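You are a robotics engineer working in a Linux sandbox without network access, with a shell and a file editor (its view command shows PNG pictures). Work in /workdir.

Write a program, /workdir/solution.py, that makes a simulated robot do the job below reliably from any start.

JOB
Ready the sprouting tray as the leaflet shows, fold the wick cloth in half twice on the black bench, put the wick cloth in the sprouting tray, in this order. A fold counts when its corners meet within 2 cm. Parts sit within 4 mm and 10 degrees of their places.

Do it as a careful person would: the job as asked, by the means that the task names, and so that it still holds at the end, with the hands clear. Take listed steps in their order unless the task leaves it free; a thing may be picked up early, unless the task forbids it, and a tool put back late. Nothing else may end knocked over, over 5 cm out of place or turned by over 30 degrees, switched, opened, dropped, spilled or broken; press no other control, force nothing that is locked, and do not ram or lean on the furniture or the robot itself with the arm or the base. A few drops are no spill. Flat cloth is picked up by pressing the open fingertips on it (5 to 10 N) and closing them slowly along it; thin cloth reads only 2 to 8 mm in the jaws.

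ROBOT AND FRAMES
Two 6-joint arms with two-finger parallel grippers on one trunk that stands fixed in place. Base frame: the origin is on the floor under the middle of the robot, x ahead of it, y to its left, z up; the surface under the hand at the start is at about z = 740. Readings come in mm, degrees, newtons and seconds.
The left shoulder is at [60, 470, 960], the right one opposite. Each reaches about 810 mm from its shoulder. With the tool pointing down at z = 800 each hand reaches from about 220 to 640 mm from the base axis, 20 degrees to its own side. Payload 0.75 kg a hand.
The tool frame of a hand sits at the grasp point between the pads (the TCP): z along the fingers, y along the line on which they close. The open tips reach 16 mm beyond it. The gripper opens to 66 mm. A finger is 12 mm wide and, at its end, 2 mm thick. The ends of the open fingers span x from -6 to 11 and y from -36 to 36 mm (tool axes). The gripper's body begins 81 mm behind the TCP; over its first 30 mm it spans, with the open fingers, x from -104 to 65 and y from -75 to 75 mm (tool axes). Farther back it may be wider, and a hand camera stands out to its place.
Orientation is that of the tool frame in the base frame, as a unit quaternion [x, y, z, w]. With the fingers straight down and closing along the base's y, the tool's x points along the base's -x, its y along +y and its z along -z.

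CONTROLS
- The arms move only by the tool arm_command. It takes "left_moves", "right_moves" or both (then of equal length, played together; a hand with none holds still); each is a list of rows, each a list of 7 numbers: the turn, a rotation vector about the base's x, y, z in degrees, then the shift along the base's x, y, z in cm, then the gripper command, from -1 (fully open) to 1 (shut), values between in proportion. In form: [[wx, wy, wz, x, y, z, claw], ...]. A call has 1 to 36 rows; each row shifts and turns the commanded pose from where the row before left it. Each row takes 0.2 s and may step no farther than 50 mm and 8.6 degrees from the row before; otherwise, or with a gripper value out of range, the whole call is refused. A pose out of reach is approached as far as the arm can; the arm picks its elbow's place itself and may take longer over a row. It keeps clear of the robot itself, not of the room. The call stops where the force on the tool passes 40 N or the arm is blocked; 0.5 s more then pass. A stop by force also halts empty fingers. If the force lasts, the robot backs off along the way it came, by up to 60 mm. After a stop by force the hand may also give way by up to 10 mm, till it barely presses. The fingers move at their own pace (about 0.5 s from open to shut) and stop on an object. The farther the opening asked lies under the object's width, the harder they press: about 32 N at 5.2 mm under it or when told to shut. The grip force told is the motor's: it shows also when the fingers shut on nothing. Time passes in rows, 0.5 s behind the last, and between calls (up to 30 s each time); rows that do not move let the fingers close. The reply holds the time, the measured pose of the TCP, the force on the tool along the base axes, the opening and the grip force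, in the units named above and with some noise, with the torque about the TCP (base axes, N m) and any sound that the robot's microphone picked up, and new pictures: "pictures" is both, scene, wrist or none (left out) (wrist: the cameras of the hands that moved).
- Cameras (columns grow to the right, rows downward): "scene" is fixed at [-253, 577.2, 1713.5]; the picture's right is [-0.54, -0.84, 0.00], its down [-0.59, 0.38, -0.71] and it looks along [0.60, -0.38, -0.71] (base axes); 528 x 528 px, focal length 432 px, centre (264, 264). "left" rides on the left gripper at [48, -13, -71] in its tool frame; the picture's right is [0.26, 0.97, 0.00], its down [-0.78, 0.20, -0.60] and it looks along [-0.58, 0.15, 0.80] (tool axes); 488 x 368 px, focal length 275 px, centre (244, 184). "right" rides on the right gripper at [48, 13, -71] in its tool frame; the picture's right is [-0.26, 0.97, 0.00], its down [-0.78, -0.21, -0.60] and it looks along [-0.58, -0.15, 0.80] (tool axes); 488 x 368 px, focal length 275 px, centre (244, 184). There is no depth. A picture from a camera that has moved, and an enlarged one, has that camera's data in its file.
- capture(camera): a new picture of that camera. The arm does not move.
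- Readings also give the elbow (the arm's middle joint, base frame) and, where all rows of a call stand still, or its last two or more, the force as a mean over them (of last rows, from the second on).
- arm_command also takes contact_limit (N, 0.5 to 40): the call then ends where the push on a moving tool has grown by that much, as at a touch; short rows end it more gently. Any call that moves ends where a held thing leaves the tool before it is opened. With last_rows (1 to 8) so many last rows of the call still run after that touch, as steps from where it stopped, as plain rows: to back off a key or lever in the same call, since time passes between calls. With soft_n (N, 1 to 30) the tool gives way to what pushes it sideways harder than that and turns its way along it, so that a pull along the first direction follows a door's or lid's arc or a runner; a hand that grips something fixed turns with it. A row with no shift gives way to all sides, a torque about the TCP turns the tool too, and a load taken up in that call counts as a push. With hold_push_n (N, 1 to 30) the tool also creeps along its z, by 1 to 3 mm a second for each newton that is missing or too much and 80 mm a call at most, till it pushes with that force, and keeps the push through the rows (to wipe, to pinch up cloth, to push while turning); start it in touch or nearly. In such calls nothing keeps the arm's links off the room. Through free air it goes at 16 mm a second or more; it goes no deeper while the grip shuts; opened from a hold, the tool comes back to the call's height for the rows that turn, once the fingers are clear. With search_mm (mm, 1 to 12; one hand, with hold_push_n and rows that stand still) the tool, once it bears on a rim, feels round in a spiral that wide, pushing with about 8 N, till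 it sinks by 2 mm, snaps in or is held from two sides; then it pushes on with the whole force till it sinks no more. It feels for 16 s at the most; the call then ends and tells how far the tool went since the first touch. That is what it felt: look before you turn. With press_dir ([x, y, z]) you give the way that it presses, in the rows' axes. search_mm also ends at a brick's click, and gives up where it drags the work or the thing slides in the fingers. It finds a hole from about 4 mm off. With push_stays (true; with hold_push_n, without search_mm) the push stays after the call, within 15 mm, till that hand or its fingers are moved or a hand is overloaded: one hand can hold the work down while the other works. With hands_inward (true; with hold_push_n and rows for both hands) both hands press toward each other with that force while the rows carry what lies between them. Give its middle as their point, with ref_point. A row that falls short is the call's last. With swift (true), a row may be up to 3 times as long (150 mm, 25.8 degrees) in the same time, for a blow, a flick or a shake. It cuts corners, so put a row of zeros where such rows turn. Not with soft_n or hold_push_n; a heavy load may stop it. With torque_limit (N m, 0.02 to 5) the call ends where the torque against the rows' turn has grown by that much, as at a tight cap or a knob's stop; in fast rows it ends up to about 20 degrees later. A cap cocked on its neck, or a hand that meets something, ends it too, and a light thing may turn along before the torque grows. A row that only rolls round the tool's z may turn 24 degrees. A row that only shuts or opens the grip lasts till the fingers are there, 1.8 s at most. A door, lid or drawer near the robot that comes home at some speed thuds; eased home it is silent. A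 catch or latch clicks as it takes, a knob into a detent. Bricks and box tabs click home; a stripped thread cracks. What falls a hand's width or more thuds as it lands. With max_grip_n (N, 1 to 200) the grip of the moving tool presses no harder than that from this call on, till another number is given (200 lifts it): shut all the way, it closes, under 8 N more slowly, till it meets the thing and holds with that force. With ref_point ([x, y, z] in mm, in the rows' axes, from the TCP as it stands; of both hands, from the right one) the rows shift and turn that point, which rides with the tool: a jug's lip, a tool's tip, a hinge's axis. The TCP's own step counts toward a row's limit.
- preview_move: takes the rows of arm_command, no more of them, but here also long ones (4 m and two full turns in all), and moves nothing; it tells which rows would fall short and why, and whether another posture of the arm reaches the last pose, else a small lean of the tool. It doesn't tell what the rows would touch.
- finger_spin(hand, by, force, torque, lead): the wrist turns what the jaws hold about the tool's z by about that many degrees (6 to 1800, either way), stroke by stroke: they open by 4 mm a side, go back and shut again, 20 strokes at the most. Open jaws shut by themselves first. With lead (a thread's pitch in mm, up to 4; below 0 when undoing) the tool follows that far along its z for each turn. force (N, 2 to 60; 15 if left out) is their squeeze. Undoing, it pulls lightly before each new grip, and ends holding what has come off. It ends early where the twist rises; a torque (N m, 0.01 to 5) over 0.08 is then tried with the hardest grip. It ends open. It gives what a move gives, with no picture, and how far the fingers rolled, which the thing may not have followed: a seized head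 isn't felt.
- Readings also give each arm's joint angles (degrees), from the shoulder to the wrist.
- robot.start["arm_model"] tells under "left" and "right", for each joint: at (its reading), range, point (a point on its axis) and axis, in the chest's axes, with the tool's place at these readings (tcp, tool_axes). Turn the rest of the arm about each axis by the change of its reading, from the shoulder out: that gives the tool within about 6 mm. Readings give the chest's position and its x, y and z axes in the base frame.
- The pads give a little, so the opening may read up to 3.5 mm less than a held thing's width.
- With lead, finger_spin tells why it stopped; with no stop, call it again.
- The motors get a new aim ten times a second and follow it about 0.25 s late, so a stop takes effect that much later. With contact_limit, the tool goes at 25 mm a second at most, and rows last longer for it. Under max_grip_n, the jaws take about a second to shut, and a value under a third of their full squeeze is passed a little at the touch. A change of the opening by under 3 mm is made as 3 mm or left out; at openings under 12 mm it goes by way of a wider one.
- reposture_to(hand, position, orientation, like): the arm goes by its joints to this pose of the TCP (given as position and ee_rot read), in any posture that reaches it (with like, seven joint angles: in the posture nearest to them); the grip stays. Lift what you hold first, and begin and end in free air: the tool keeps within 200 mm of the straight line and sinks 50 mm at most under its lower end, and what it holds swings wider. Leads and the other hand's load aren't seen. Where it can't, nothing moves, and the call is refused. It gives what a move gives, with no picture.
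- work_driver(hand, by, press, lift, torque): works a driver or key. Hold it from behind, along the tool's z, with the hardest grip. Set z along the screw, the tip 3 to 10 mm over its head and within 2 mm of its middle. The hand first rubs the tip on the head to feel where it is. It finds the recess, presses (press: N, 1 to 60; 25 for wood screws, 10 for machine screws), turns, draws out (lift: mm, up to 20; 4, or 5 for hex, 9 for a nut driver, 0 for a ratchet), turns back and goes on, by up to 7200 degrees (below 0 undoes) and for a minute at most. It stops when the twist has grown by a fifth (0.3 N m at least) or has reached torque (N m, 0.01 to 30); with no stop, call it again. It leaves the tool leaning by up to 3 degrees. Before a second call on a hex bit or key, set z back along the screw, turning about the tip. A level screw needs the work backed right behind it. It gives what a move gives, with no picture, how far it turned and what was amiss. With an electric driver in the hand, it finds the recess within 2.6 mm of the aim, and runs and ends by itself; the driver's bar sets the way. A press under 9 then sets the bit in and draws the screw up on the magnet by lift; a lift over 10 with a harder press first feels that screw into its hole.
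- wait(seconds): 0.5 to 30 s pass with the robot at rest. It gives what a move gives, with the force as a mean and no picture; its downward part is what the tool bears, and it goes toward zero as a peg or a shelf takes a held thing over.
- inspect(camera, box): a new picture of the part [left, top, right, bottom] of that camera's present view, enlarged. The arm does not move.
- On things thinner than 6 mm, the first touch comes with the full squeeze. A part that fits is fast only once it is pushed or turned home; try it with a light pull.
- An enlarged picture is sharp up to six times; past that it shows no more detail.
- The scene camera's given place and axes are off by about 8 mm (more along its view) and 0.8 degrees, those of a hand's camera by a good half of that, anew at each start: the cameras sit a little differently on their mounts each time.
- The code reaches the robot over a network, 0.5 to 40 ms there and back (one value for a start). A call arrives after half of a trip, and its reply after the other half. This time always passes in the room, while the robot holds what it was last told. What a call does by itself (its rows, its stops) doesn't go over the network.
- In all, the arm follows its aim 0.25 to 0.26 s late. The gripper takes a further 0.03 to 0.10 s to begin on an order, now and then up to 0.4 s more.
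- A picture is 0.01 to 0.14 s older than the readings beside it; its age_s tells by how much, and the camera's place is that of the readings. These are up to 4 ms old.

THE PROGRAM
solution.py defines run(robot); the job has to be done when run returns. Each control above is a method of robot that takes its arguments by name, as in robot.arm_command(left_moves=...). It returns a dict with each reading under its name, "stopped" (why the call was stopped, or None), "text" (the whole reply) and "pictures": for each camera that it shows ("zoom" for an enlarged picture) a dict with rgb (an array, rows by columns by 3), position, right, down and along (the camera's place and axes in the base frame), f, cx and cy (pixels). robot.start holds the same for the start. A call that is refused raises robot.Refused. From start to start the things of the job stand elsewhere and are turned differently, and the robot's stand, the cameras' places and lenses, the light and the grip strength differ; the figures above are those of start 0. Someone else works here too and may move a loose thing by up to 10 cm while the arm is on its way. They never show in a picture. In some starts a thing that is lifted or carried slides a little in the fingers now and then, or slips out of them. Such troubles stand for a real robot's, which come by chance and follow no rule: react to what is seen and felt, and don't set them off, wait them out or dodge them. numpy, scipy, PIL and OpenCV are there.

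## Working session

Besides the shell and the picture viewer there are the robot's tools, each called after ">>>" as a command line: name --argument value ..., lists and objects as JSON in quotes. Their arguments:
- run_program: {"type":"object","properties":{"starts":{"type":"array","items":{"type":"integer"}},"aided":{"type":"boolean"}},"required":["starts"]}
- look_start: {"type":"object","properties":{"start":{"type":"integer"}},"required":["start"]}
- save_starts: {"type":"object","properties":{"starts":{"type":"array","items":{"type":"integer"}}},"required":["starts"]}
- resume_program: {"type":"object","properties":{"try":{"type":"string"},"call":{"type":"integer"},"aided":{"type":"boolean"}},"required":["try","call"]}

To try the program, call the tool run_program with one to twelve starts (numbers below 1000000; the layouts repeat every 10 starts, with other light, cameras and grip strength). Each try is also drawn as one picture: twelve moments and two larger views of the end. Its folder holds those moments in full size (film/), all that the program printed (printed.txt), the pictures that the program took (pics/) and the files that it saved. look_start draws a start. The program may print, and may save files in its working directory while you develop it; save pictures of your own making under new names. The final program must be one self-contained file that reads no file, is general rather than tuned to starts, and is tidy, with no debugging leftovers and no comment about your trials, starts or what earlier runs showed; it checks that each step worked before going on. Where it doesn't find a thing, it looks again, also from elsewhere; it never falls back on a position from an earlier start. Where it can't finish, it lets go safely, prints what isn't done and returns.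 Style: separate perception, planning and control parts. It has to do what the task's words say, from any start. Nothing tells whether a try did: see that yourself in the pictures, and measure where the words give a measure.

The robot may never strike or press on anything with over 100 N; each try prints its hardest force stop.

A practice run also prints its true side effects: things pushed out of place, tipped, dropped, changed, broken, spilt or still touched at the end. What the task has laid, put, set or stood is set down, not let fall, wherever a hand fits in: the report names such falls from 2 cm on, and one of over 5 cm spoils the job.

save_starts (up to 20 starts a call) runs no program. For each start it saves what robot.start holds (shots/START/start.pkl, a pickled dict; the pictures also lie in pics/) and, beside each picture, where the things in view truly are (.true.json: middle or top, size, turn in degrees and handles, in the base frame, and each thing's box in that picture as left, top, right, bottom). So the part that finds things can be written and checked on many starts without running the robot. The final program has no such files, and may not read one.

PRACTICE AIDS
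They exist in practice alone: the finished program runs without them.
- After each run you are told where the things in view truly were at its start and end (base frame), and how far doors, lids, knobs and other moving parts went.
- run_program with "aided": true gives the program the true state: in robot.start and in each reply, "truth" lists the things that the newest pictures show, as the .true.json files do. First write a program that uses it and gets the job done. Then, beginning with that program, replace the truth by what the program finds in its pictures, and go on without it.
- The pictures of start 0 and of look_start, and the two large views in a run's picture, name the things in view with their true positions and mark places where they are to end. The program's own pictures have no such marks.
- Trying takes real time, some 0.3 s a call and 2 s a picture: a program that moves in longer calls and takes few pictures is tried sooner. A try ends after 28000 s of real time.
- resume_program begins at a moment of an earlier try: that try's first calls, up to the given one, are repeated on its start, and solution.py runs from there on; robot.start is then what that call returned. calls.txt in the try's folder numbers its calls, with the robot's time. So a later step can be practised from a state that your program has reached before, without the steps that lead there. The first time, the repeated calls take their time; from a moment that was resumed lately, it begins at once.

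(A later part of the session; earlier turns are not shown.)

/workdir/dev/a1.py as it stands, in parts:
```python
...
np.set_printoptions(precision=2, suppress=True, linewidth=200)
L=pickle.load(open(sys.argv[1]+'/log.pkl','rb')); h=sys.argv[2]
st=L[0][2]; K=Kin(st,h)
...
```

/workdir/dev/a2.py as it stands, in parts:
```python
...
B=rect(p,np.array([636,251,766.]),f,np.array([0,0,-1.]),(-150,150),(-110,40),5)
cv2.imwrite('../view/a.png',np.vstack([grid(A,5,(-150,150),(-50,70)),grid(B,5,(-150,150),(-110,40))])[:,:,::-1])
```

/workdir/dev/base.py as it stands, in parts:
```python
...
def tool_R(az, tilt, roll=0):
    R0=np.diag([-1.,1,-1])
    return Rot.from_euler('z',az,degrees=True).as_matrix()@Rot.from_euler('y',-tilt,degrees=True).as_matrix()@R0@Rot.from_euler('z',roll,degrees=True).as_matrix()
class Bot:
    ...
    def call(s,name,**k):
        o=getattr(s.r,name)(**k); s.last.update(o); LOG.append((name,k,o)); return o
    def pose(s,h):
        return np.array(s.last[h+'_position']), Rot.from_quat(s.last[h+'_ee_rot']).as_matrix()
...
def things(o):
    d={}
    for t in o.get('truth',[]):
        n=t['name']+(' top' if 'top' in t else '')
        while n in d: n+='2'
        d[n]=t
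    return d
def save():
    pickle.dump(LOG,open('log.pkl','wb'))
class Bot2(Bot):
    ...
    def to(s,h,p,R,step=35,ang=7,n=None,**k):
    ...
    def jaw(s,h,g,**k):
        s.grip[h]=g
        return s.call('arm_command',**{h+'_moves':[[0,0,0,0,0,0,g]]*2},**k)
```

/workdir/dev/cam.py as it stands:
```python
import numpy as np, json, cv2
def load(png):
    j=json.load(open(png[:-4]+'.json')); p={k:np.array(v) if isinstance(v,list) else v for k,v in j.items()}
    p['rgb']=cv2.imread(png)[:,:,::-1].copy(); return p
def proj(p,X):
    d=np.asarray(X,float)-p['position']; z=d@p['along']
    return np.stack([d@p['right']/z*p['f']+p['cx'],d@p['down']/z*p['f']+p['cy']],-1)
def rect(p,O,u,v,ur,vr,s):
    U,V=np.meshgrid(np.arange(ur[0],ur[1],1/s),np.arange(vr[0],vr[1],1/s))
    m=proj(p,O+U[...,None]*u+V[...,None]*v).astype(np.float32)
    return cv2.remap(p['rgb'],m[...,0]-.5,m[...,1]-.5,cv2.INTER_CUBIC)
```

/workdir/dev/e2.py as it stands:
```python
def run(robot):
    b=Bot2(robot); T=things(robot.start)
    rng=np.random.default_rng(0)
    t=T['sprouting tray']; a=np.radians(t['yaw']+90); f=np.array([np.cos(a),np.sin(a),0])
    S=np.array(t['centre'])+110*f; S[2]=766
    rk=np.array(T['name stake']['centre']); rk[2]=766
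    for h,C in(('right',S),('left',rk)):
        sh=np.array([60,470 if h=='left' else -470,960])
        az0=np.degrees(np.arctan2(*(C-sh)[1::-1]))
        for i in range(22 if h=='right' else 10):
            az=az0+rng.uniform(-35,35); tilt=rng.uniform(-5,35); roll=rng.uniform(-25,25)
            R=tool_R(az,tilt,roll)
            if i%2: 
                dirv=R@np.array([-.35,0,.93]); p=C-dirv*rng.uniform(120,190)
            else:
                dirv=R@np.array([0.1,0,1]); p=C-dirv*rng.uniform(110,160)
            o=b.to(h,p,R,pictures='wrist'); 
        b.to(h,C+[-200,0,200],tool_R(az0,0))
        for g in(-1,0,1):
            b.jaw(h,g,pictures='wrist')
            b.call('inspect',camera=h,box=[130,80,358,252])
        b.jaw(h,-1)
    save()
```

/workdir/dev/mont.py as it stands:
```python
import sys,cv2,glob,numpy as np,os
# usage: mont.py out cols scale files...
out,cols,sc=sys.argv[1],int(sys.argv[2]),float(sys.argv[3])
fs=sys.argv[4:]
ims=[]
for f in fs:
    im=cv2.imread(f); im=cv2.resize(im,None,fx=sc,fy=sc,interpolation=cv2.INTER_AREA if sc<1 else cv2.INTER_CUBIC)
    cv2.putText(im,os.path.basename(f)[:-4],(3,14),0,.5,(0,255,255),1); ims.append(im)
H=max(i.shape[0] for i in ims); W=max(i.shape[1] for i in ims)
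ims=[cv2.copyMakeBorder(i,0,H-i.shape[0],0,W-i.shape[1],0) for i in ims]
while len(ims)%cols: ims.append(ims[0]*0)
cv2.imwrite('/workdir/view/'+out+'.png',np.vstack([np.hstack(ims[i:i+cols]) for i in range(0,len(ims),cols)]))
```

View /workdir/view/a.png

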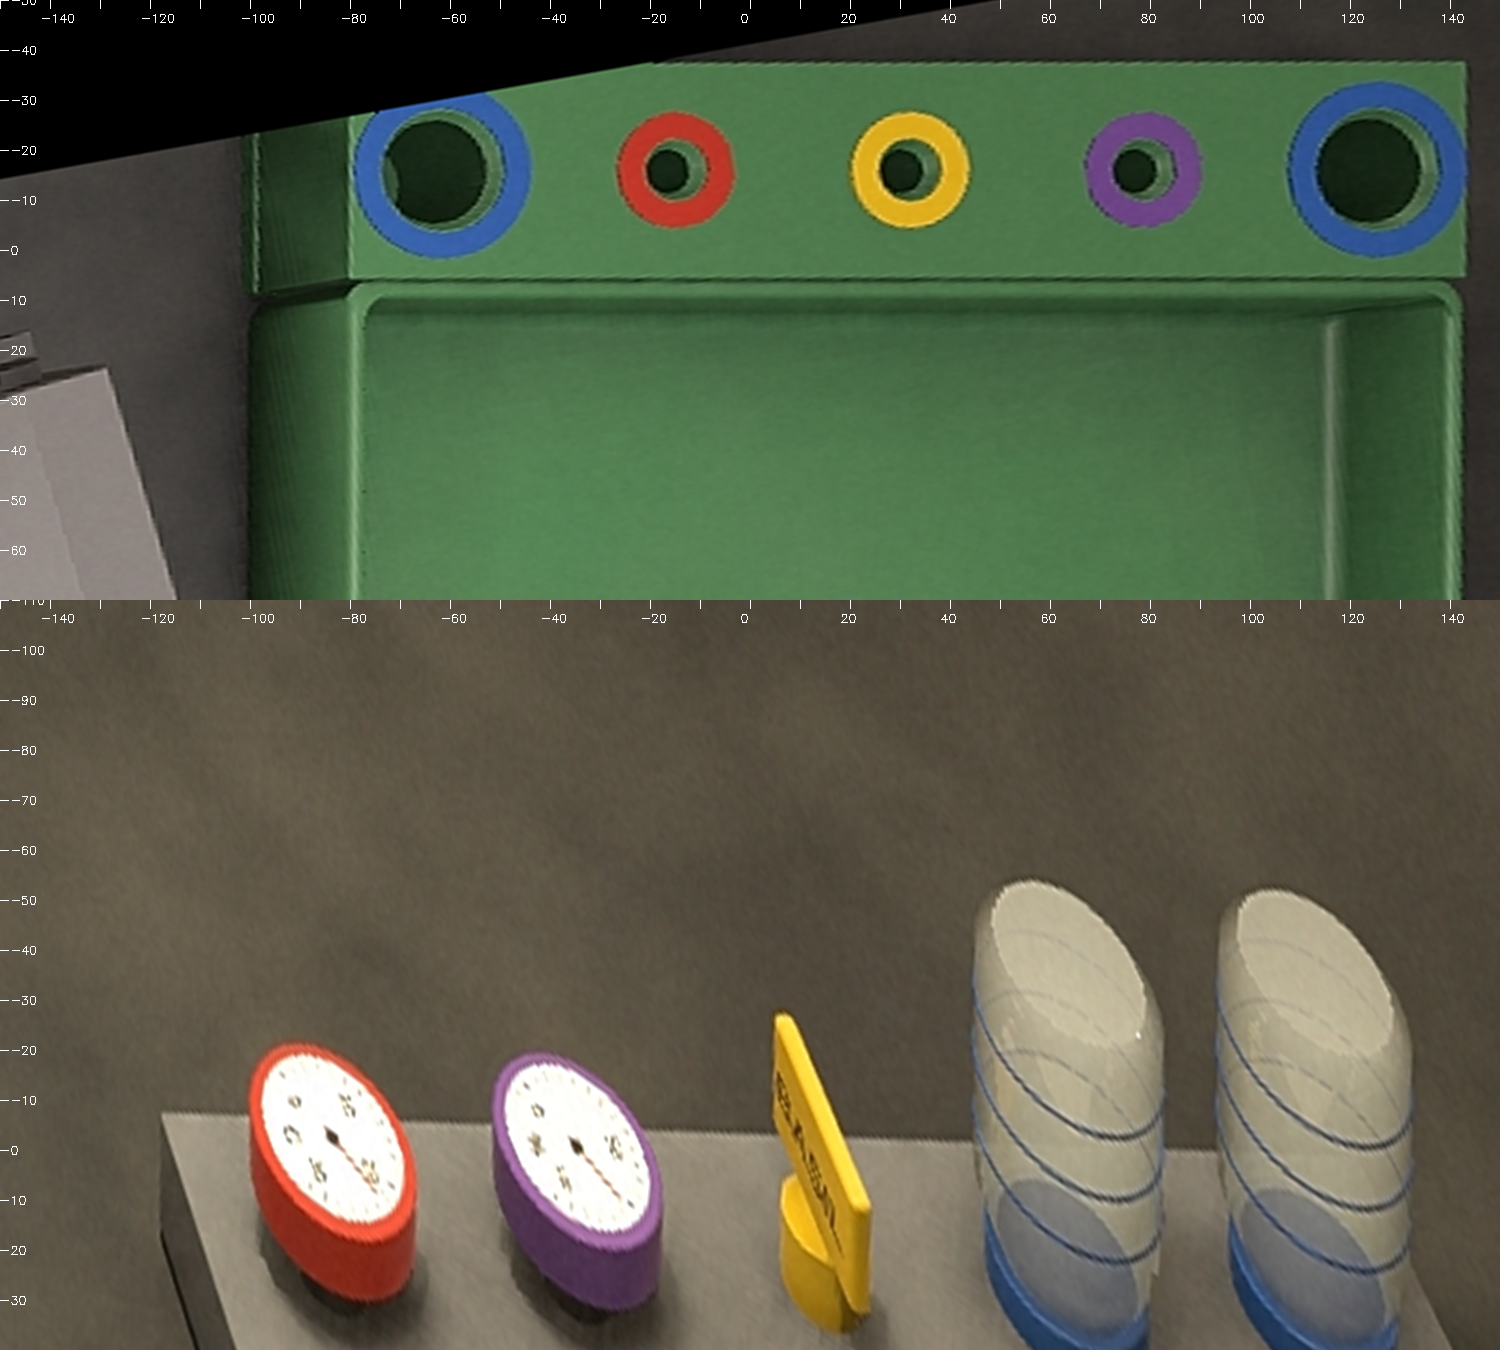

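```bash
cd /workdir; cat > dev/fit.py <<'EOF'
import numpy as np, cv2
from scipy.spatial.transform import Rotation as Rot
from scipy.ndimage import map_coordinates, gaussian_filter1d
from cam import *
def rv(v): return Rot.from_rotvec(v).as_matrix()
def camR(p): return Rot.from_matrix(np.stack([p['right'],p['down'],p['along']],1)).as_matrix()
def pj(p,Xc): return Xc[...,:2]/Xc[...,2:]*p['f']+[p['cx'],p['cy']]
def samp(img,uv):
    uv=uv.astype(np.float32)-.5
    return cv2.remap(img,uv[...,0],uv[...,1],cv2.INTER_LINEAR,borderMode=cv2.BORDER_REPLICATE)
def circ(c,r,n):
    a=np.arange(n)*2*np.pi/n; N=np.stack([np.cos(a),np.sin(a),0*a],1)
    return np.array(c)+r*N, N
def line(a,b,nrm,n):
    return np.linspace(a,b,n), np.tile(np.array(nrm,float),(n,1))
def hue(rgb):
    hsv=cv2.cvtColor(rgb,cv2.COLOR_RGB2HSV_FULL).astype(np.float32); return hsv[...,0]*360/256,hsv[...,1]/255,hsv[...,2]/255
def blobs(mask,amin=15):
    n,l,st,c=cv2.connectedComponentsWithStats(mask.astype(np.uint8)); return [(c[i]+.5,st[i,4]) for i in range(1,n) if st[i,4]>=amin]
def edges(p,img,R,t,X,N,W,rng):
    Xc=X@R.T+t; uv=pj(p,Xc); Tn=np.cross(N,[0,0,1.]); tv=pj(p,(X+.1*Tn)@R.T+t)-uv; nv=pj(p,(X+.1*N)@R.T+t)-uv
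    n=np.stack([-tv[:,1],tv[:,0]],1); n/=np.linalg.norm(n,axis=1)[:,None]; n*=np.sign((n*nv).sum(1))[:,None]
    s=np.arange(-rng-2,rng+2.01,.5); prof=samp(img,uv[:,None]+s[None,:,None]*n[:,None])
    g=-gaussian_filter1d((prof*W[:,None]).sum(-1),1.6,axis=1,order=1)
    g2=g[:,4:-4]; k=g2.argmax(1)+4; i=np.arange(len(k)); a,b,c=g[i,k-1],g[i,k],g[i,k+1]
    off=s[k]+.5*np.clip(.5*(a-c)/np.minimum(a-2*b+c,-1e-9),-1,1)
    H,Wd=img.shape[:2]; ok=(uv[:,0]>3)&(uv[:,0]<Wd-3)&(uv[:,1]>3)&(uv[:,1]<H-3)&(b>=a)&(b>=c)&(Xc[:,2]>10)
    dark=prof.max(-1).min(1)
    return uv+off[:,None]*n,n,b*ok,dark
EOF
cat > dev/a3.py <<'EOF'
import pickle,sys; from fit import *; from scipy.optimize import least_squares
np.set_printoptions(precision=2, suppress=True, linewidth=200)
run=sys.argv[1]
L=pickle.load(open(run+'/log.pkl','rb'))
t=[x for x in L[0][2]['truth'] if x['name']=='sprouting tray'][0]
a=np.radians(t['yaw']+90); Rt=rv([0,0,a]); S=np.array(t['centre'])+110*Rt[:,0]; S[2]=766
col=dict(b=(45,90,175),r=(200,50,40),y=(230,180,40),p=(120,70,150)); G=np.array([75,130,75.])
X=[];N=[];W=[];ID=[]
for i,(y,c,r) in enumerate([(92,'b',17.3),(46,'r',11.5),(0,'y',11.5),(-46,'p',11.5),(-92,'b',17.3)]):
    x,n=circ([0,y,0],r,40); w=np.array(col[c])-G; w-=w.mean(); X.append(x);N.append(n);W.append(np.tile(w/np.linalg.norm(w),(40,1))); ID+= [i]*40
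gw=np.array([-1,2,-1])/6**.5
for i,(a_,b_,n_,k) in enumerate([([21.5,-105,0],[21.5,105,0],[1,0,0],30),([-18,110,0],[18,110,0],[0,1,0],8),([-18,-110,0],[18,-110,0],[0,-1,0],8),([-30,109.5,-1],[-230,109.5,-1],[0,1,0],40),([-30,-109.5,-1],[-230,-109.5,-1],[0,-1,0],40)]):
    x,n=line(a_,b_,n_,k); X.append(x);N.append(n);W.append(np.tile(gw,(k,1))); ID+=[5+i]*k
X,N,W,ID=np.vstack(X),np.vstack(N),np.vstack(W),np.array(ID)
out=[];vis=[]
for n_,k,o in L[1:]:
    p=o.get('pictures',{}).get('right')
    if p is None: continue
    Rc=camR(p); R=Rc.T@Rt; tt=Rc.T@(S-p['position']); img=p['rgb'].astype(np.float32)
    h,s,v=hue(p['rgb']); B=blobs((h>35)&(h<65)&(s>.4)&(v>.6))
    u0=pj(p,tt); B=[b for b in B if np.linalg.norm(b[0]-u0)<50]
    if not B: print('none'); continue
    b=max(B,key=lambda b:b[1])[0]; d=np.r_[(b-[p['cx'],p['cy']])/p['f'],1]; d/=np.linalg.norm(d)
    dR=rv(np.cross(tt/np.linalg.norm(tt),d)); R=dR@R; tt=dR@tt
    for rng in (10,8,6,4,3,2,2):
        e,n,g,dark=edges(p,img,R,tt,X,N,W,rng)
        cp=-R.T@tt
        ok=(g>1.5)&(dark>40)&((ID<5)|(((cp-X)*N).sum(1)<0))
        if rng>7: ok&=ID<5
        f=lambda x:np.r_[((pj(p,X[ok]@(rv(x[:3])@R).T+tt+x[3:])-e[ok])*n[ok]).sum(1),x[:3]*5]
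        r=least_squares(f,np.zeros(6),loss='cauchy',f_scale=rng/5,x_scale=[.01]*3+[1]*3); R=rv(r.x[:3])@R; tt=tt+r.x[3:]
    res=r.fun[:-3]
    Rtrue=Rt@R.T; ptrue=S-Rtrue@tt
    Rm=Rot.from_quat(o['right_ee_rot']).as_matrix(); pm=np.array(o['right_position']); E=Rtrue@Rc.T
    tcp=ptrue+E@(pm-p['position'])
    w=Rot.from_matrix(E).as_rotvec(degrees=True)
    q=np.array(o['right_joint angles'])[[0,1,3,4,5,6]]
    print(q,'rot',w,'tool',Rm.T@w,'tcp',tcp-pm,ok.sum(),'%.2f'%np.median(abs(res)))
    out.append(dict(q=q,Rc=Rtrue,pc=ptrue,p=p,o=o,e=e[ok],n=n[ok],X=X[ok],ID=ID[ok],R=R,t=tt,N=N[ok]))
    im=cv2.resize(p['rgb'],None,fx=2,fy=2)
    for u in pj(p,X[ok]@R.T+tt): cv2.circle(im,tuple(int(x) for x in u*2),1,(255,255,255),-1)
    vis.append(im)
pickle.dump(out,open(run+'/poses.pkl','wb'))
cv2.imwrite('../view/a.png',np.vstack([np.hstack(vis[:2]),np.hstack(vis[2:4])])[:,:,::-1])
EOF
cd dev; python3 a3.py ../runs/004_start0
```

```text
[ 11.3  42.2  61.1   1.9  71.8 -32.6] rot [ 0.34  3.37 -1.6 ] tool [-2.41  2.24  1.78] tcp [-5.07 -2.48 -1.24] 217 0.12
[ -2.7  12.9 119.3  41.3  28.6 -64.2] rot [ 2.37  2.97 -0.68] tool [-2.61  1.41  2.47] tcp [ 5.53  4.82 -3.62] 229 0.18
[  9.4  20.9 108.    8.6  19.4   3.8] rot [ 1.47  4.26 -1.24] tool [-0.35  4.01  2.38] tcp [ 1.69 -3.82 -8.43] 216 0.16
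[ 10.6  39.4  63.5  -0.8  80.7 -13.2] rot [ 0.51  3.19 -1.62] tool [-1.85  2.71  1.5 ] tcp [-0.47 -3.2  -2.18] 204 0.10
[  7.2  32.   79.2  10.5  56.6 -44. ] rot [ 0.55  3.52 -1.2 ] tool [-2.51  2.07  1.89] tcp [ 0.3  -1.16 -4.2 ] 224 0.13
[15.4 34.6 66.5 -0.4 79.1 45.7] rot [ 0.4   4.26 -0.63] tool [1.8  3.88 0.59] tcp [-0.39 -4.6  -2.47] 257 0.12
[ 9.9 34.6 68.   1.6 68.3 15.6] rot [ 0.75  4.36 -1.36] tool [-0.05  4.31  1.69] tcp [-1.41 -2.44 -4.05] 215 0.12
[  7.   18.1 106.9  11.1  36.1 -15.5] rot [ 0.7   4.21 -1.47] tool [-1.08  3.76  2.25] tcp [ 4.24 -0.25 -4.61] 187 0.16
[ 17.6  25.2  93.1 -18.5  42.6  44.8] rot [ 0.37  3.89 -2.31] tool [1.58 3.82 1.87] tcp [ 0.46 -9.95 -6.51] 199 0.14
[ 15.3  14.9 119.2 -10.1  16.5  35.9] rot [-0.66  4.62 -2.4 ] tool [2.71 3.95 2.14] tcp [ 6.68 -7.35 -7.83] 240 0.17
[10.9 37.7 66.8  1.6 67.9 -0.9] rot [ 0.55  3.47 -1.56] tool [-0.99  3.26  1.79] tcp [-1.77 -2.82 -4.23] 243 0.14
[ 13.8  10.8 122.5 -16.   18.1  10.9] rot [-0.08  4.53 -2.98] tool [0.24 4.7  2.7 ] tcp [ 8.14 -8.41 -8.03] 204 0.14
[ 19.9  24.3  97.2 -28.5  39.2  71.1] rot [-0.18  3.5  -2.29] tool [2.92 2.67 1.38] tcp [  0.41 -12.44  -6.75] 167 0.12
[  9.2  40.8  61.3  -0.2  81.3 -36.3] rot [ 0.45  3.02 -1.54] tool [-2.55  1.75  1.48] tcp [-0.07 -1.89 -2.28] 245 0.14
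[12.1 24.6 98.9 -2.4 31.  -7.6] rot [ 0.23  4.16 -2.03] tool [-0.79  3.99  2.21] tcp [ 2.46 -5.04 -7.88] 244 0.20
[  9.8  28.7  77.6   0.7  71.1 -15.4] rot [-20.33  -6.53 -11.61] tool [21.72  2.66 10.6 ] tcp [-35.57  65.38   2.45] 93 0.44
[15.  23.1 90.  -8.  47.5  7.1] rot [ 0.18  4.63 -1.91] tool [-0.51  4.65  1.8 ] tcp [ 0.81 -6.82 -7.46] 250 0.15
[13.6 30.3 69.9  0.1 80.4 17.5] rot [ 0.06  3.68 -0.92] tool [0.19 3.68 0.92] tcp [ 0.18 -3.76 -3.05] 254 0.13
[ 13.3  18.7 108.5  -7.6  21.2  12.5] rot [ 0.17  4.61 -2.56] tool [0.74 4.53 2.6 ] tcp [ 3.5  -6.78 -8.11] 251 0.17
[  9.1  12.6 125.6  39.3  10.4 -26. ] rot [ 1.37  3.82 -0.25] tool [-0.7   3.63  1.69] tcp [ 7.09  2.21 -6.31] 229 0.18
[  8.   29.4  78.1   7.4  59.2 -22.1] rot [ 0.97  3.16 -1.52] tool [-1.82  2.32  2.12] tcp [-1.46 -1.98 -5.63] 239 0.17
[ 16.6   9.2 115.7  -8.4  32.1  28. ] rot [ 0.16  4.36 -2.01] tool [1.09 4.2  2.06] tcp [ 5.17 -7.12 -7.58] 246 0.16
[ 17.1   4.1 104.6   0.3  72.4   6.7] rot [-0.17  4.17 -1.32] tool [-0.61  4.14  1.32] tcp [ 0.81 -4.36 -2.69] 301 0.15
[ 17.2   4.  104.6   0.3  72.4   6.7] rot [-0.14  4.11 -1.3 ] tool [-0.62  4.07  1.31] tcp [ 0.36 -4.56 -2.85] 217 0.16
none
```

```bash
cd /workdir; cat > dev/a4.py <<'EOF'
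import pickle,sys; from fit import *; from kin import Kin; from scipy.optimize import least_squares
np.set_printoptions(precision=2, suppress=True, linewidth=200)
run=sys.argv[1]
L=pickle.load(open(run+'/log.pkl','rb')); D=pickle.load(open(run+'/poses.pkl','rb'))
K=Kin(L[0][2],'right')
D=[d for d in D if len(d['e'])>150]
for d in D:
    o=d['o']; pm=np.array(o['right_position']); 
    Rm=Rot.from_quat(o['right_ee_rot']).as_matrix()
    d['qq'],_=K.ik(pm,Rm,d['q']); Rc=camR(d['p']); d['mR']=Rm.T@Rc; d['mp']=Rm.T@(d['p']['position']-pm)
    d['Rc0']=Rc; d['pm']=pm;d['Rm']=Rm
print(np.mean([d['mp'] for d in D],0),np.std([d['mp'] for d in D],0), np.mean([d['mR'] for d in D],0).round(4).tolist())
def grav(q):
    p,R,J=K.fk(q,True)
    c=p-R[:,2]*120
    Jc=J[:3]+np.cross(J[3:].T,c-p).T
    return -Jc[2]/np.array([1,500,400,100,100,1])
def model(x,d,use):
    q=d['qq']+x[:6]*use[0]+x[6:12]*grav(d['qq'])*use[1]+x[24:30]*(d['qq']-np.mean([d['qq'] for d in D],0))/60*use[3]
    p,R=K.fk(q)
    Rc=R@rv(np.radians(x[12:15]))@d['mR']; pc=p+R@(d['mp']+x[15:18])
    Rw=rv(np.radians(x[18:21])*use[2]); c=np.array([610,-360,766.])
    Rc=Rw@Rc; pc=Rw@(pc-c)+c+x[21:24]*use[2]
    # error at the tool point
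    E=d['Rc']@Rc.T; tip=pc+Rc@d['mR'].T@(-d['mp']+[0,0,100]); 
    return np.r_[Rot.from_matrix(E).as_rotvec(degrees=True)*3,d['pc']+E@(tip-pc)-tip]
for use in([1,0,0,0],[1,1,0,0],[1,0,1,0],[1,1,1,0],[1,1,1,1]):
    pri=np.r_[[5]*6,[2]*6,[1]*3,[5]*3,[2]*3,[10]*3,[2]*6]
    r=least_squares(lambda x:np.r_[np.concatenate([model(x,d,use) for d in D]),x/pri*.5],np.zeros(30))
    res=r.fun[:-30].reshape(-1,6)/[3,3,3,1,1,1]
    print(use,res.std(0)); print(r.x.reshape(5,6))
print(res)
EOF
cd dev; python3 a4.py ../runs/004_start0
```

```text
[ 48.05  12.56 -71.09] [0.17 0.14 0.16] [[-0.2566, -0.7755, -0.5768], [0.9665, -0.2065, -0.1522], [-0.0011, -0.5966, 0.8026]]
[1, 0, 0, 0] [0.36 0.43 0.35 1.64 1.1  1.77]
[[-0.65  1.22 -1.78  1.36  3.45  0.28]
 [ 0.   -0.   -0.   -0.   -0.   -0.  ]
 [ 0.26  1.    0.17 -4.3  -1.63  2.07]
 [ 0.    0.    0.    0.    0.    0.  ]
 [ 0.    0.    0.    0.    0.    0.  ]]
[1, 1, 0, 0] [0.34 0.34 0.33 1.35 1.17 0.69]
[[-0.66  3.9  -4.87  1.27  3.34  0.36]
 [ 0.   -2.49  4.07 -0.61  0.57  1.83]
 [ 0.16  0.83  0.12 -4.04 -1.41  0.04]
 [ 0.    0.    0.    0.    0.    0.  ]
 [ 0.    0.    0.    0.    0.    0.  ]]
[1, 0, 1, 0] [0.32 0.4  0.37 1.69 0.5  0.75]
[[-0.64  0.14 -0.45  1.52  3.47  0.91]
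 [ 0.    0.    0.    0.   -0.    0.  ]
 [ 0.71  0.71 -0.04 -2.02  1.39  1.13]
 [ 0.26  0.05  0.61  8.39 -0.07 -3.  ]
 [ 0.    0.    0.    0.    0.    0.  ]]
[1, 1, 1, 0] [0.27 0.27 0.32 1.39 0.57 0.6 ]
[[-0.55  4.91 -4.48  1.31  2.63  0.91]
 [-0.   -2.72  4.71  0.9   1.21  0.74]
 [ 0.56  0.38  0.03 -1.79  0.61  6.24]
 [ 0.47 -0.58  0.49  5.69 -0.44 17.71]
 [ 0.    0.    0.    0.    0.    0.  ]]
[1, 1, 1, 1] [0.24 0.29 0.2  1.25 0.38 0.54]
[[-0.61  5.06 -4.5   1.45  2.8   0.89]
 [-0.   -3.38  4.7  -1.25  1.03 -0.59]
 [ 0.63  0.44  0.04 -1.1   0.86  4.56]
 [ 0.34 -0.37  0.58  5.91 -0.58 12.18]
 [-1.42  0.33 -0.31 -1.71 -0.23 -0.86]]
[[-0.06  0.1   0.07 -3.27  0.24  1.52]
 [ 0.08 -0.34 -0.27 -1.06  0.33  0.03]
 [ 0.59 -0.18  0.09 -1.51  0.38 -0.09]
 [ 0.17 -0.05 -0.22  0.94 -0.12 -0.27]
 [-0.28 -0.06  0.34  0.86 -0.85 -0.32]
 [-0.12  0.24  0.04  0.34  0.14  0.18]
 [ 0.07  0.33 -0.42 -0.63  0.51  0.15]
 [-0.2   0.12 -0.1   1.46  0.61  0.96]
 [ 0.36 -0.2   0.03 -0.49 -0.2   0.52]
 [-0.52  0.28 -0.12  0.82 -0.17 -0.23]
 [ 0.04 -0.29 -0.31  0.26  0.26 -0.56]
 [ 0.08  0.54  0.02  1.71  0.24 -0.55]
 [-0.02 -0.42  0.37 -1.32 -0.6   0.4 ]
 [ 0.07  0.08  0.09  1.36  0.26 -0.43]
 [-0.2   0.12  0.17  0.45 -0.1  -0.59]
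 [-0.01  0.52  0.2  -0.46 -0.39 -0.47]
 [-0.27 -0.17  0.05  1.2  -0.22 -0.19]
 [-0.07  0.28 -0.22 -0.42  0.06  0.36]
 [-0.39 -0.05 -0.02 -0.41 -0.37 -0.72]
 [ 0.22 -0.72 -0.23  0.47 -0.15 -0.56]
 [ 0.27 -0.12  0.11  2.13  0.69  0.11]
 [ 0.03  0.02  0.08 -1.04 -0.2   0.47]
 [ 0.06 -0.05  0.09 -1.36 -0.35  0.33]]
```

```bash
cd /workdir; cat > dev/e3.py <<'EOF'
def run(robot):
    b=Bot2(robot); T=things(robot.start)
    h='left'; C=np.array(T['name stake']['centre']); R=tool_R(2,8)
    b.to(h,[C[0]-60,C[1],950],R); b.to(h,[C[0],C[1],830],R,pictures='wrist')
    b.to(h,[C[0],C[1],830],R)
    o=b.to(h,[C[0],C[1],768],R,step=8,contact_limit=15,pictures='wrist'); print(b.pose(h)[0],o['left_ft_force'])
    o=b.jaw(h,1,pictures='both'); print(o['left_width'],o['left_ft_force'])
    for i in range(4):
        o=b.to(h,b.cmd[h][0]+[0,0,8],R,step=4,contact_limit=15); o=b.call('capture',camera='scene'); print(b.pose(h)[0],b.last['left_ft_force'],[(k,v['centre'],v['tilt']) for k,v in things(o).items() if k in('socket block','dial thermometer')])
    o=b.to(h,b.cmd[h][0]+[0,0,-32],R,step=4,contact_limit=10,pictures='both')
    b.jaw(h,-1); b.to(h,[C[0],C[1],900],R)
    h='right'; C=np.array(T['sprouting tray top']['top']); R=tool_R(7,0)
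    b.jaw(h,1); b.to(h,[C[0],C[1]-80,850],R);  b.to(h,[C[0],C[1]-80,775],R)
    o=b.to(h,[C[0],C[1]-125,775],R,step=4,contact_limit=12,pictures='both'); print(b.pose(h)[0],o['right_ft_force'],things(o)['sprouting tray'])
    b.to(h,[C[0],C[1]-80,850],R)
    save()
EOF
cat dev/base.py dev/e3.py > solution.py
```

```text
(no output)
```

>>> run_program --starts '[0]' --aided true

```text
start 0: the program ran to its end; ended at 27 s after 21 calls; force stops 0; side effects: none; picture: runs/005_start0/film.png
truly, at the start (base frame, mm): sprouting tray middle [499.0, -375.0, 753.0], turned -83.0 degrees; drip feeder middle [655.0, 222.0, 789.0], turned -88.0 degrees; dial thermometer middle [463.0, 215.0, 769.0], turned -88.0 degrees; name stake middle [559.0, 219.0, 774.0], turned -88.0 degrees; moisture meter middle [511.0, 217.0, 769.0], turned -88.0 degrees; drip feeder middle [607.0, 220.0, 789.0], turned -88.0 degrees; wick cloth middle [486.0, -56.0, 740.0], its own corners [[325.0, 97.0, 741.0], [333.0, -206.0, 741.0], [637.0, -203.0, 741.0], [629.0, 99.0, 741.0]], 100% lying open; black bench top [615.0, -95.0, 740.0], turned -90.0 degrees; sprouting tray top [477.0, -378.0, 744.0], turned -83.0 degrees; leaflet middle [811.0, -233.0, 873.0], turned -82.0 degrees
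truly, at the end (base frame, mm): sprouting tray middle [495.0, -386.0, 753.0], turned -82.0 degrees; dial thermometer middle [460.0, 216.0, 769.0], turned -88.0 degrees; name stake middle [556.0, 220.0, 774.0], turned -88.0 degrees; moisture meter middle [508.0, 218.0, 769.0], turned -88.0 degrees; drip feeder middle [604.0, 222.0, 789.0], turned -88.0 degrees; wick cloth middle [486.0, -56.0, 740.0], its own corners [[325.0, 97.0, 741.0], [333.0, -206.0, 741.0], [637.0, -203.0, 741.0], [629.0, 99.0, 741.0]], 100% lying open; black bench top [615.0, -95.0, 740.0], turned -90.0 degrees; sprouting tray top [474.0, -389.0, 744.0], turned -82.0 degrees; socket block middle [556.0, 220.0, 753.0], turned -88.0 degrees; leaflet middle [811.0, -233.0, 873.0], turned -82.0 degrees
[556.5 218.3 767.8] [0.9, -0.8, 2.2]
47.9 [4.0, -3.0, 6.4]
[556.6 218.8 767.4] [7.4, -5.3, -1.5] [('dial thermometer', [463.0, 215.0, 769.0], 0), ('socket block', [559.0, 218.0, 753.0], 0)]
[553.5 220.4 767.4] [8.5, -5.3, -6.1] [('dial thermometer', [460.0, 216.0, 769.0], 0), ('socket block', [556.0, 220.0, 753.0], 0)]
[550.3 222.5 768.2] [8.8, -5.5, -10.1] [('dial thermometer', [457.0, 217.0, 770.0], 1), ('socket block', [552.0, 222.0, 754.0], 1)]
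[548.3 223.5 772.8] [8.6, -5.3, -9.2] [('dial thermometer', [455.0, 218.0, 776.0], 2), ('socket block', [550.0, 223.0, 759.0], 2)]
[ 474.7 -495.5  777.6] [-4.3, 3.5, 3.3] {'name': 'sprouting tray', 'centre': [495.0, -386.0, 753.0], 'size': [220.0, 263.0, 26.0], 'yaw': -82.0, 'tilt': 0, 'foot_top_z': [740.0, 766.0]}
```

```bash
cd /workdir; cat >> dev/base.py <<'EOF'
    def path(s,P,**k):
        # P: hand -> list of (p,R,grip)
        rows={}
        for h,L in P.items():
            p0,R0=s.cmd[h]; rr=[]
            for p,R,g in L:
                p=np.array(p,float); rr.append([float(x) for x in [*Rot.from_matrix(R@R0.T).as_rotvec(degrees=True),*((p-p0)/10),g]]); p0,R0=p,R
            rows[h]=rr; s.cmd[h]=(p0,R0); s.grip[h]=L[-1][2]
        n=len(rr)
        for i in range(0,n,36):
            o=s.call('arm_command',**{h+'_moves':rows[h][i:i+36] for h in rows},**k)
            if o['stopped']:
                print('stopped',o['stopped'])
                for h in rows: s.cmd[h]=s.pose(h)
                break
        return o
    def both(s,G,step=35,ang=7,**k):
        n=1
        for h,(p,R) in G.items():
            p0,R0=s.cmd[h]; n=max(n,int(np.ceil(np.linalg.norm(p-p0)/step)),int(np.ceil(Rot.from_matrix(R@R0.T).magnitude()*57.3/ang)))
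        P={}
        for h,(p,R) in G.items():
            p0,R0=s.cmd[h]; w=Rot.from_matrix(R@R0.T).as_rotvec()
            P[h]=[(p0+(p-p0)*t,Rot.from_rotvec(w*t).as_matrix()@R0,s.grip[h]) for t in np.arange(1,n+1)/n]
        return s.path(P,**k)
    def zoom(s,X,r):
        p=s.r.start['pictures']['scene'] if 'scene' in s.r.start['pictures'] else s.call('capture',camera='scene')['pictures']['scene']
        d=np.array(X)-p['position']; z=d@p['along']; c=np.array([d@p['right'],d@p['down']])/z*p['f']+[p['cx'],p['cy']]; h=p['f']*r/z
        return s.call('inspect',camera='scene',box=[int(c[0]-h),int(c[1]-h),int(c[0]+h),int(c[1]+h)])
def gw(w): return 1-w/33.
def cloth(o):
    t=things(o).get('wick cloth')
    return t and (np.array(t['own_corners']).astype(int).tolist(),t['top_z'],t['lies_open'])
EOF
cat > dev/e4.py <<'EOF'
def pinch(b,h,w,push=7):
    o=b.to(h,b.cmd[h][0]+[0,0,-45],b.cmd[h][1],step=5,contact_limit=6); print(h,'touch',b.pose(h)[0],o[h+'_ft_force'])
    rows=[[0,0,0,0,0,0,gw(w)]]*3+[[0,0,0,0,0,0,float(g)] for g in np.linspace(gw(w),1,12)]
    o=b.call('arm_command',**{h+'_moves':rows},hold_push_n=push,press_dir=[0,0,-1],pictures='wrist'); b.grip[h]=1; b.cmd[h]=b.pose(h)
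    print(o['text'][:0],o['stopped'],b.pose(h)[0],o[h+'_ft_force'],o[h+'_width'],o['time_s'],[l for l in o['text'].split('\n') if not l.startswith(('left','right','chest'))])
def run(robot):
    b=Bot2(robot); T=things(robot.start)
    c=np.array(T['wick cloth']['own_corners']); w=36
    R=tool_R(0,35); A={'left':c[3]+[-15,-25,0],'right':c[2]+[-15,25,0]}; B={'left':c[0]+[15,-25,0],'right':c[1]+[15,25,0]}
    b.grip={h:gw(w) for h in A}
    b.both({h:(A[h]+[-80,0,200],R) for h in A})
    b.both({h:(A[h]+[-9,0,45],R) for h in A},pictures='wrist')
    for h in A: pinch(b,h,w)
    b.zoom([480,-50,760],260)
    P0={h:b.pose(h)[0] for h in A}
    def at(h,t):
        return P0[h]+(B[h]-A[h])*(1-np.cos(np.pi*t))/2+[0,0,110*np.sin(np.pi*t)+12*t]
    for a in range(4):
        o=b.path({h:[(at(h,t),R,1) for t in (a+np.arange(1,7)/6)/4] for h in A},pictures='wrist' if a%2==0 else 'none')
        o=b.zoom([480,-50,760],260); print(cloth(o),b.pose('left')[0],b.pose('right')[0],b.last['left_width'],b.last['right_width'])
    b.path({h:[(b.cmd[h][0],R,g) for g in np.linspace(1,gw(30),5)] for h in A})
    b.both({h:(b.cmd[h][0]+[-40,0,80],R) for h in A},step=15)
    b.both({h:(b.cmd[h][0]+[0,150 if h=='left' else -150,120],tool_R(0,0)) for h in A},pictures='wrist')
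    o=b.zoom([480,-50,760],260); print(cloth(o))
    save()
EOF
cat dev/base.py dev/e4.py > solution.py
```

```text
(no output)
```

>>> run_program --starts '[0]' --aided true

```text
start 0: the program ran to its end; ended at 38 s after 19 calls; force stops 0; side effects: none; picture: runs/006_start0/film.png
truly, at the start (base frame, mm): sprouting tray middle [499.0, -375.0, 753.0], turned -83.0 degrees; drip feeder middle [655.0, 222.0, 789.0], turned -88.0 degrees; dial thermometer middle [463.0, 215.0, 769.0], turned -88.0 degrees; name stake middle [559.0, 219.0, 774.0], turned -88.0 degrees; moisture meter middle [511.0, 217.0, 769.0], turned -88.0 degrees; drip feeder middle [607.0, 220.0, 789.0], turned -88.0 degrees; wick cloth middle [486.0, -56.0, 740.0], its own corners [[325.0, 97.0, 741.0], [333.0, -206.0, 741.0], [637.0, -203.0, 741.0], [629.0, 99.0, 741.0]], 100% lying open; black bench top [615.0, -95.0, 740.0], turned -90.0 degrees; sprouting tray top [477.0, -378.0, 744.0], turned -83.0 degrees; leaflet middle [811.0, -233.0, 873.0], turned -82.0 degrees
truly, at the end (base frame, mm): sprouting tray middle [499.0, -375.0, 753.0], turned -83.0 degrees; drip feeder middle [655.0, 222.0, 789.0], turned -88.0 degrees; dial thermometer middle [463.0, 215.0, 769.0], turned -88.0 degrees; name stake middle [559.0, 219.0, 774.0], turned -88.0 degrees; moisture meter middle [511.0, 217.0, 769.0], turned -88.0 degrees; drip feeder middle [607.0, 220.0, 789.0], turned -88.0 degrees; wick cloth middle [420.0, -91.0, 744.0], its own corners [[357.0, 90.0, 741.0], [318.0, -211.0, 741.0], [365.0, -207.0, 767.0], [575.0, -76.0, 741.0]], 58% lying open; black bench top [615.0, -95.0, 740.0], turned -90.0 degrees; sprouting tray top [477.0, -378.0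, 744.0], turned -83.0 degrees; socket block middle [559.0, 219.0, 753.0], turned -88.0 degrees
stopped stopped in row 8 (left hand): the force on the tool changed by as much as was asked; the commanded pose now lies on the row's line, as far along as the tool got
left touch [602.5  73.1 759.9] [11.3, -11.6, -1.8]
 None [608.4  68.9 759.5] [-4.7, 4.7, 9.3] 0.0 17.3 ['time_s: 17.3']
stopped stopped in row 7 (right hand): the force on the tool changed by as much as was asked; the commanded pose now lies on the row's line, as far along as the tool got
right touch [ 606.4 -178.7  764.9] [4.1, 2.8, -0.3]
 None [ 610.9 -175.4  764.1] [-1.1, 0.2, 10.5] 1.8 24.9 ['time_s: 24.9']
([[347, 93, 741], [336, -209, 741], [585, -198, 807], [649, 57, 741]], 807.0, 0.92) [572.1  69.7 830.6] [ 567.2 -181.8  818.9] 0.0 1.8
([[353, 93, 741], [330, -209, 741], [493, -200, 850], [622, -17, 741]], 850.0, 0.71) [475.4  67.4 872.5] [ 472.8 -182.3  860.3] 0.0 1.8
([[357, 91, 741], [318, -210, 741], [400, -202, 829], [587, -67, 741]], 829.0, 0.61) [377.6  67.7 848.5] [ 374.7 -182.6  835.6] 0.0 1.8
([[357, 90, 741], [318, -211, 741], [367, -199, 768], [575, -76, 741]], 768.0, 0.58) [340.1  66.2 787. ] [ 336.2 -181.7  770.5] 0.0 1.8
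([[357, 90, 741], [318, -211, 741], [365, -207, 767], [575, -76, 741]], 767.0, 0.58)
```

```bash
cd /workdir; python3 dev/mont.py a 4 0.75 $(ls runs/006_start0/pics/*.png | sed -n '4,40p')
```

```text
(no output)
```

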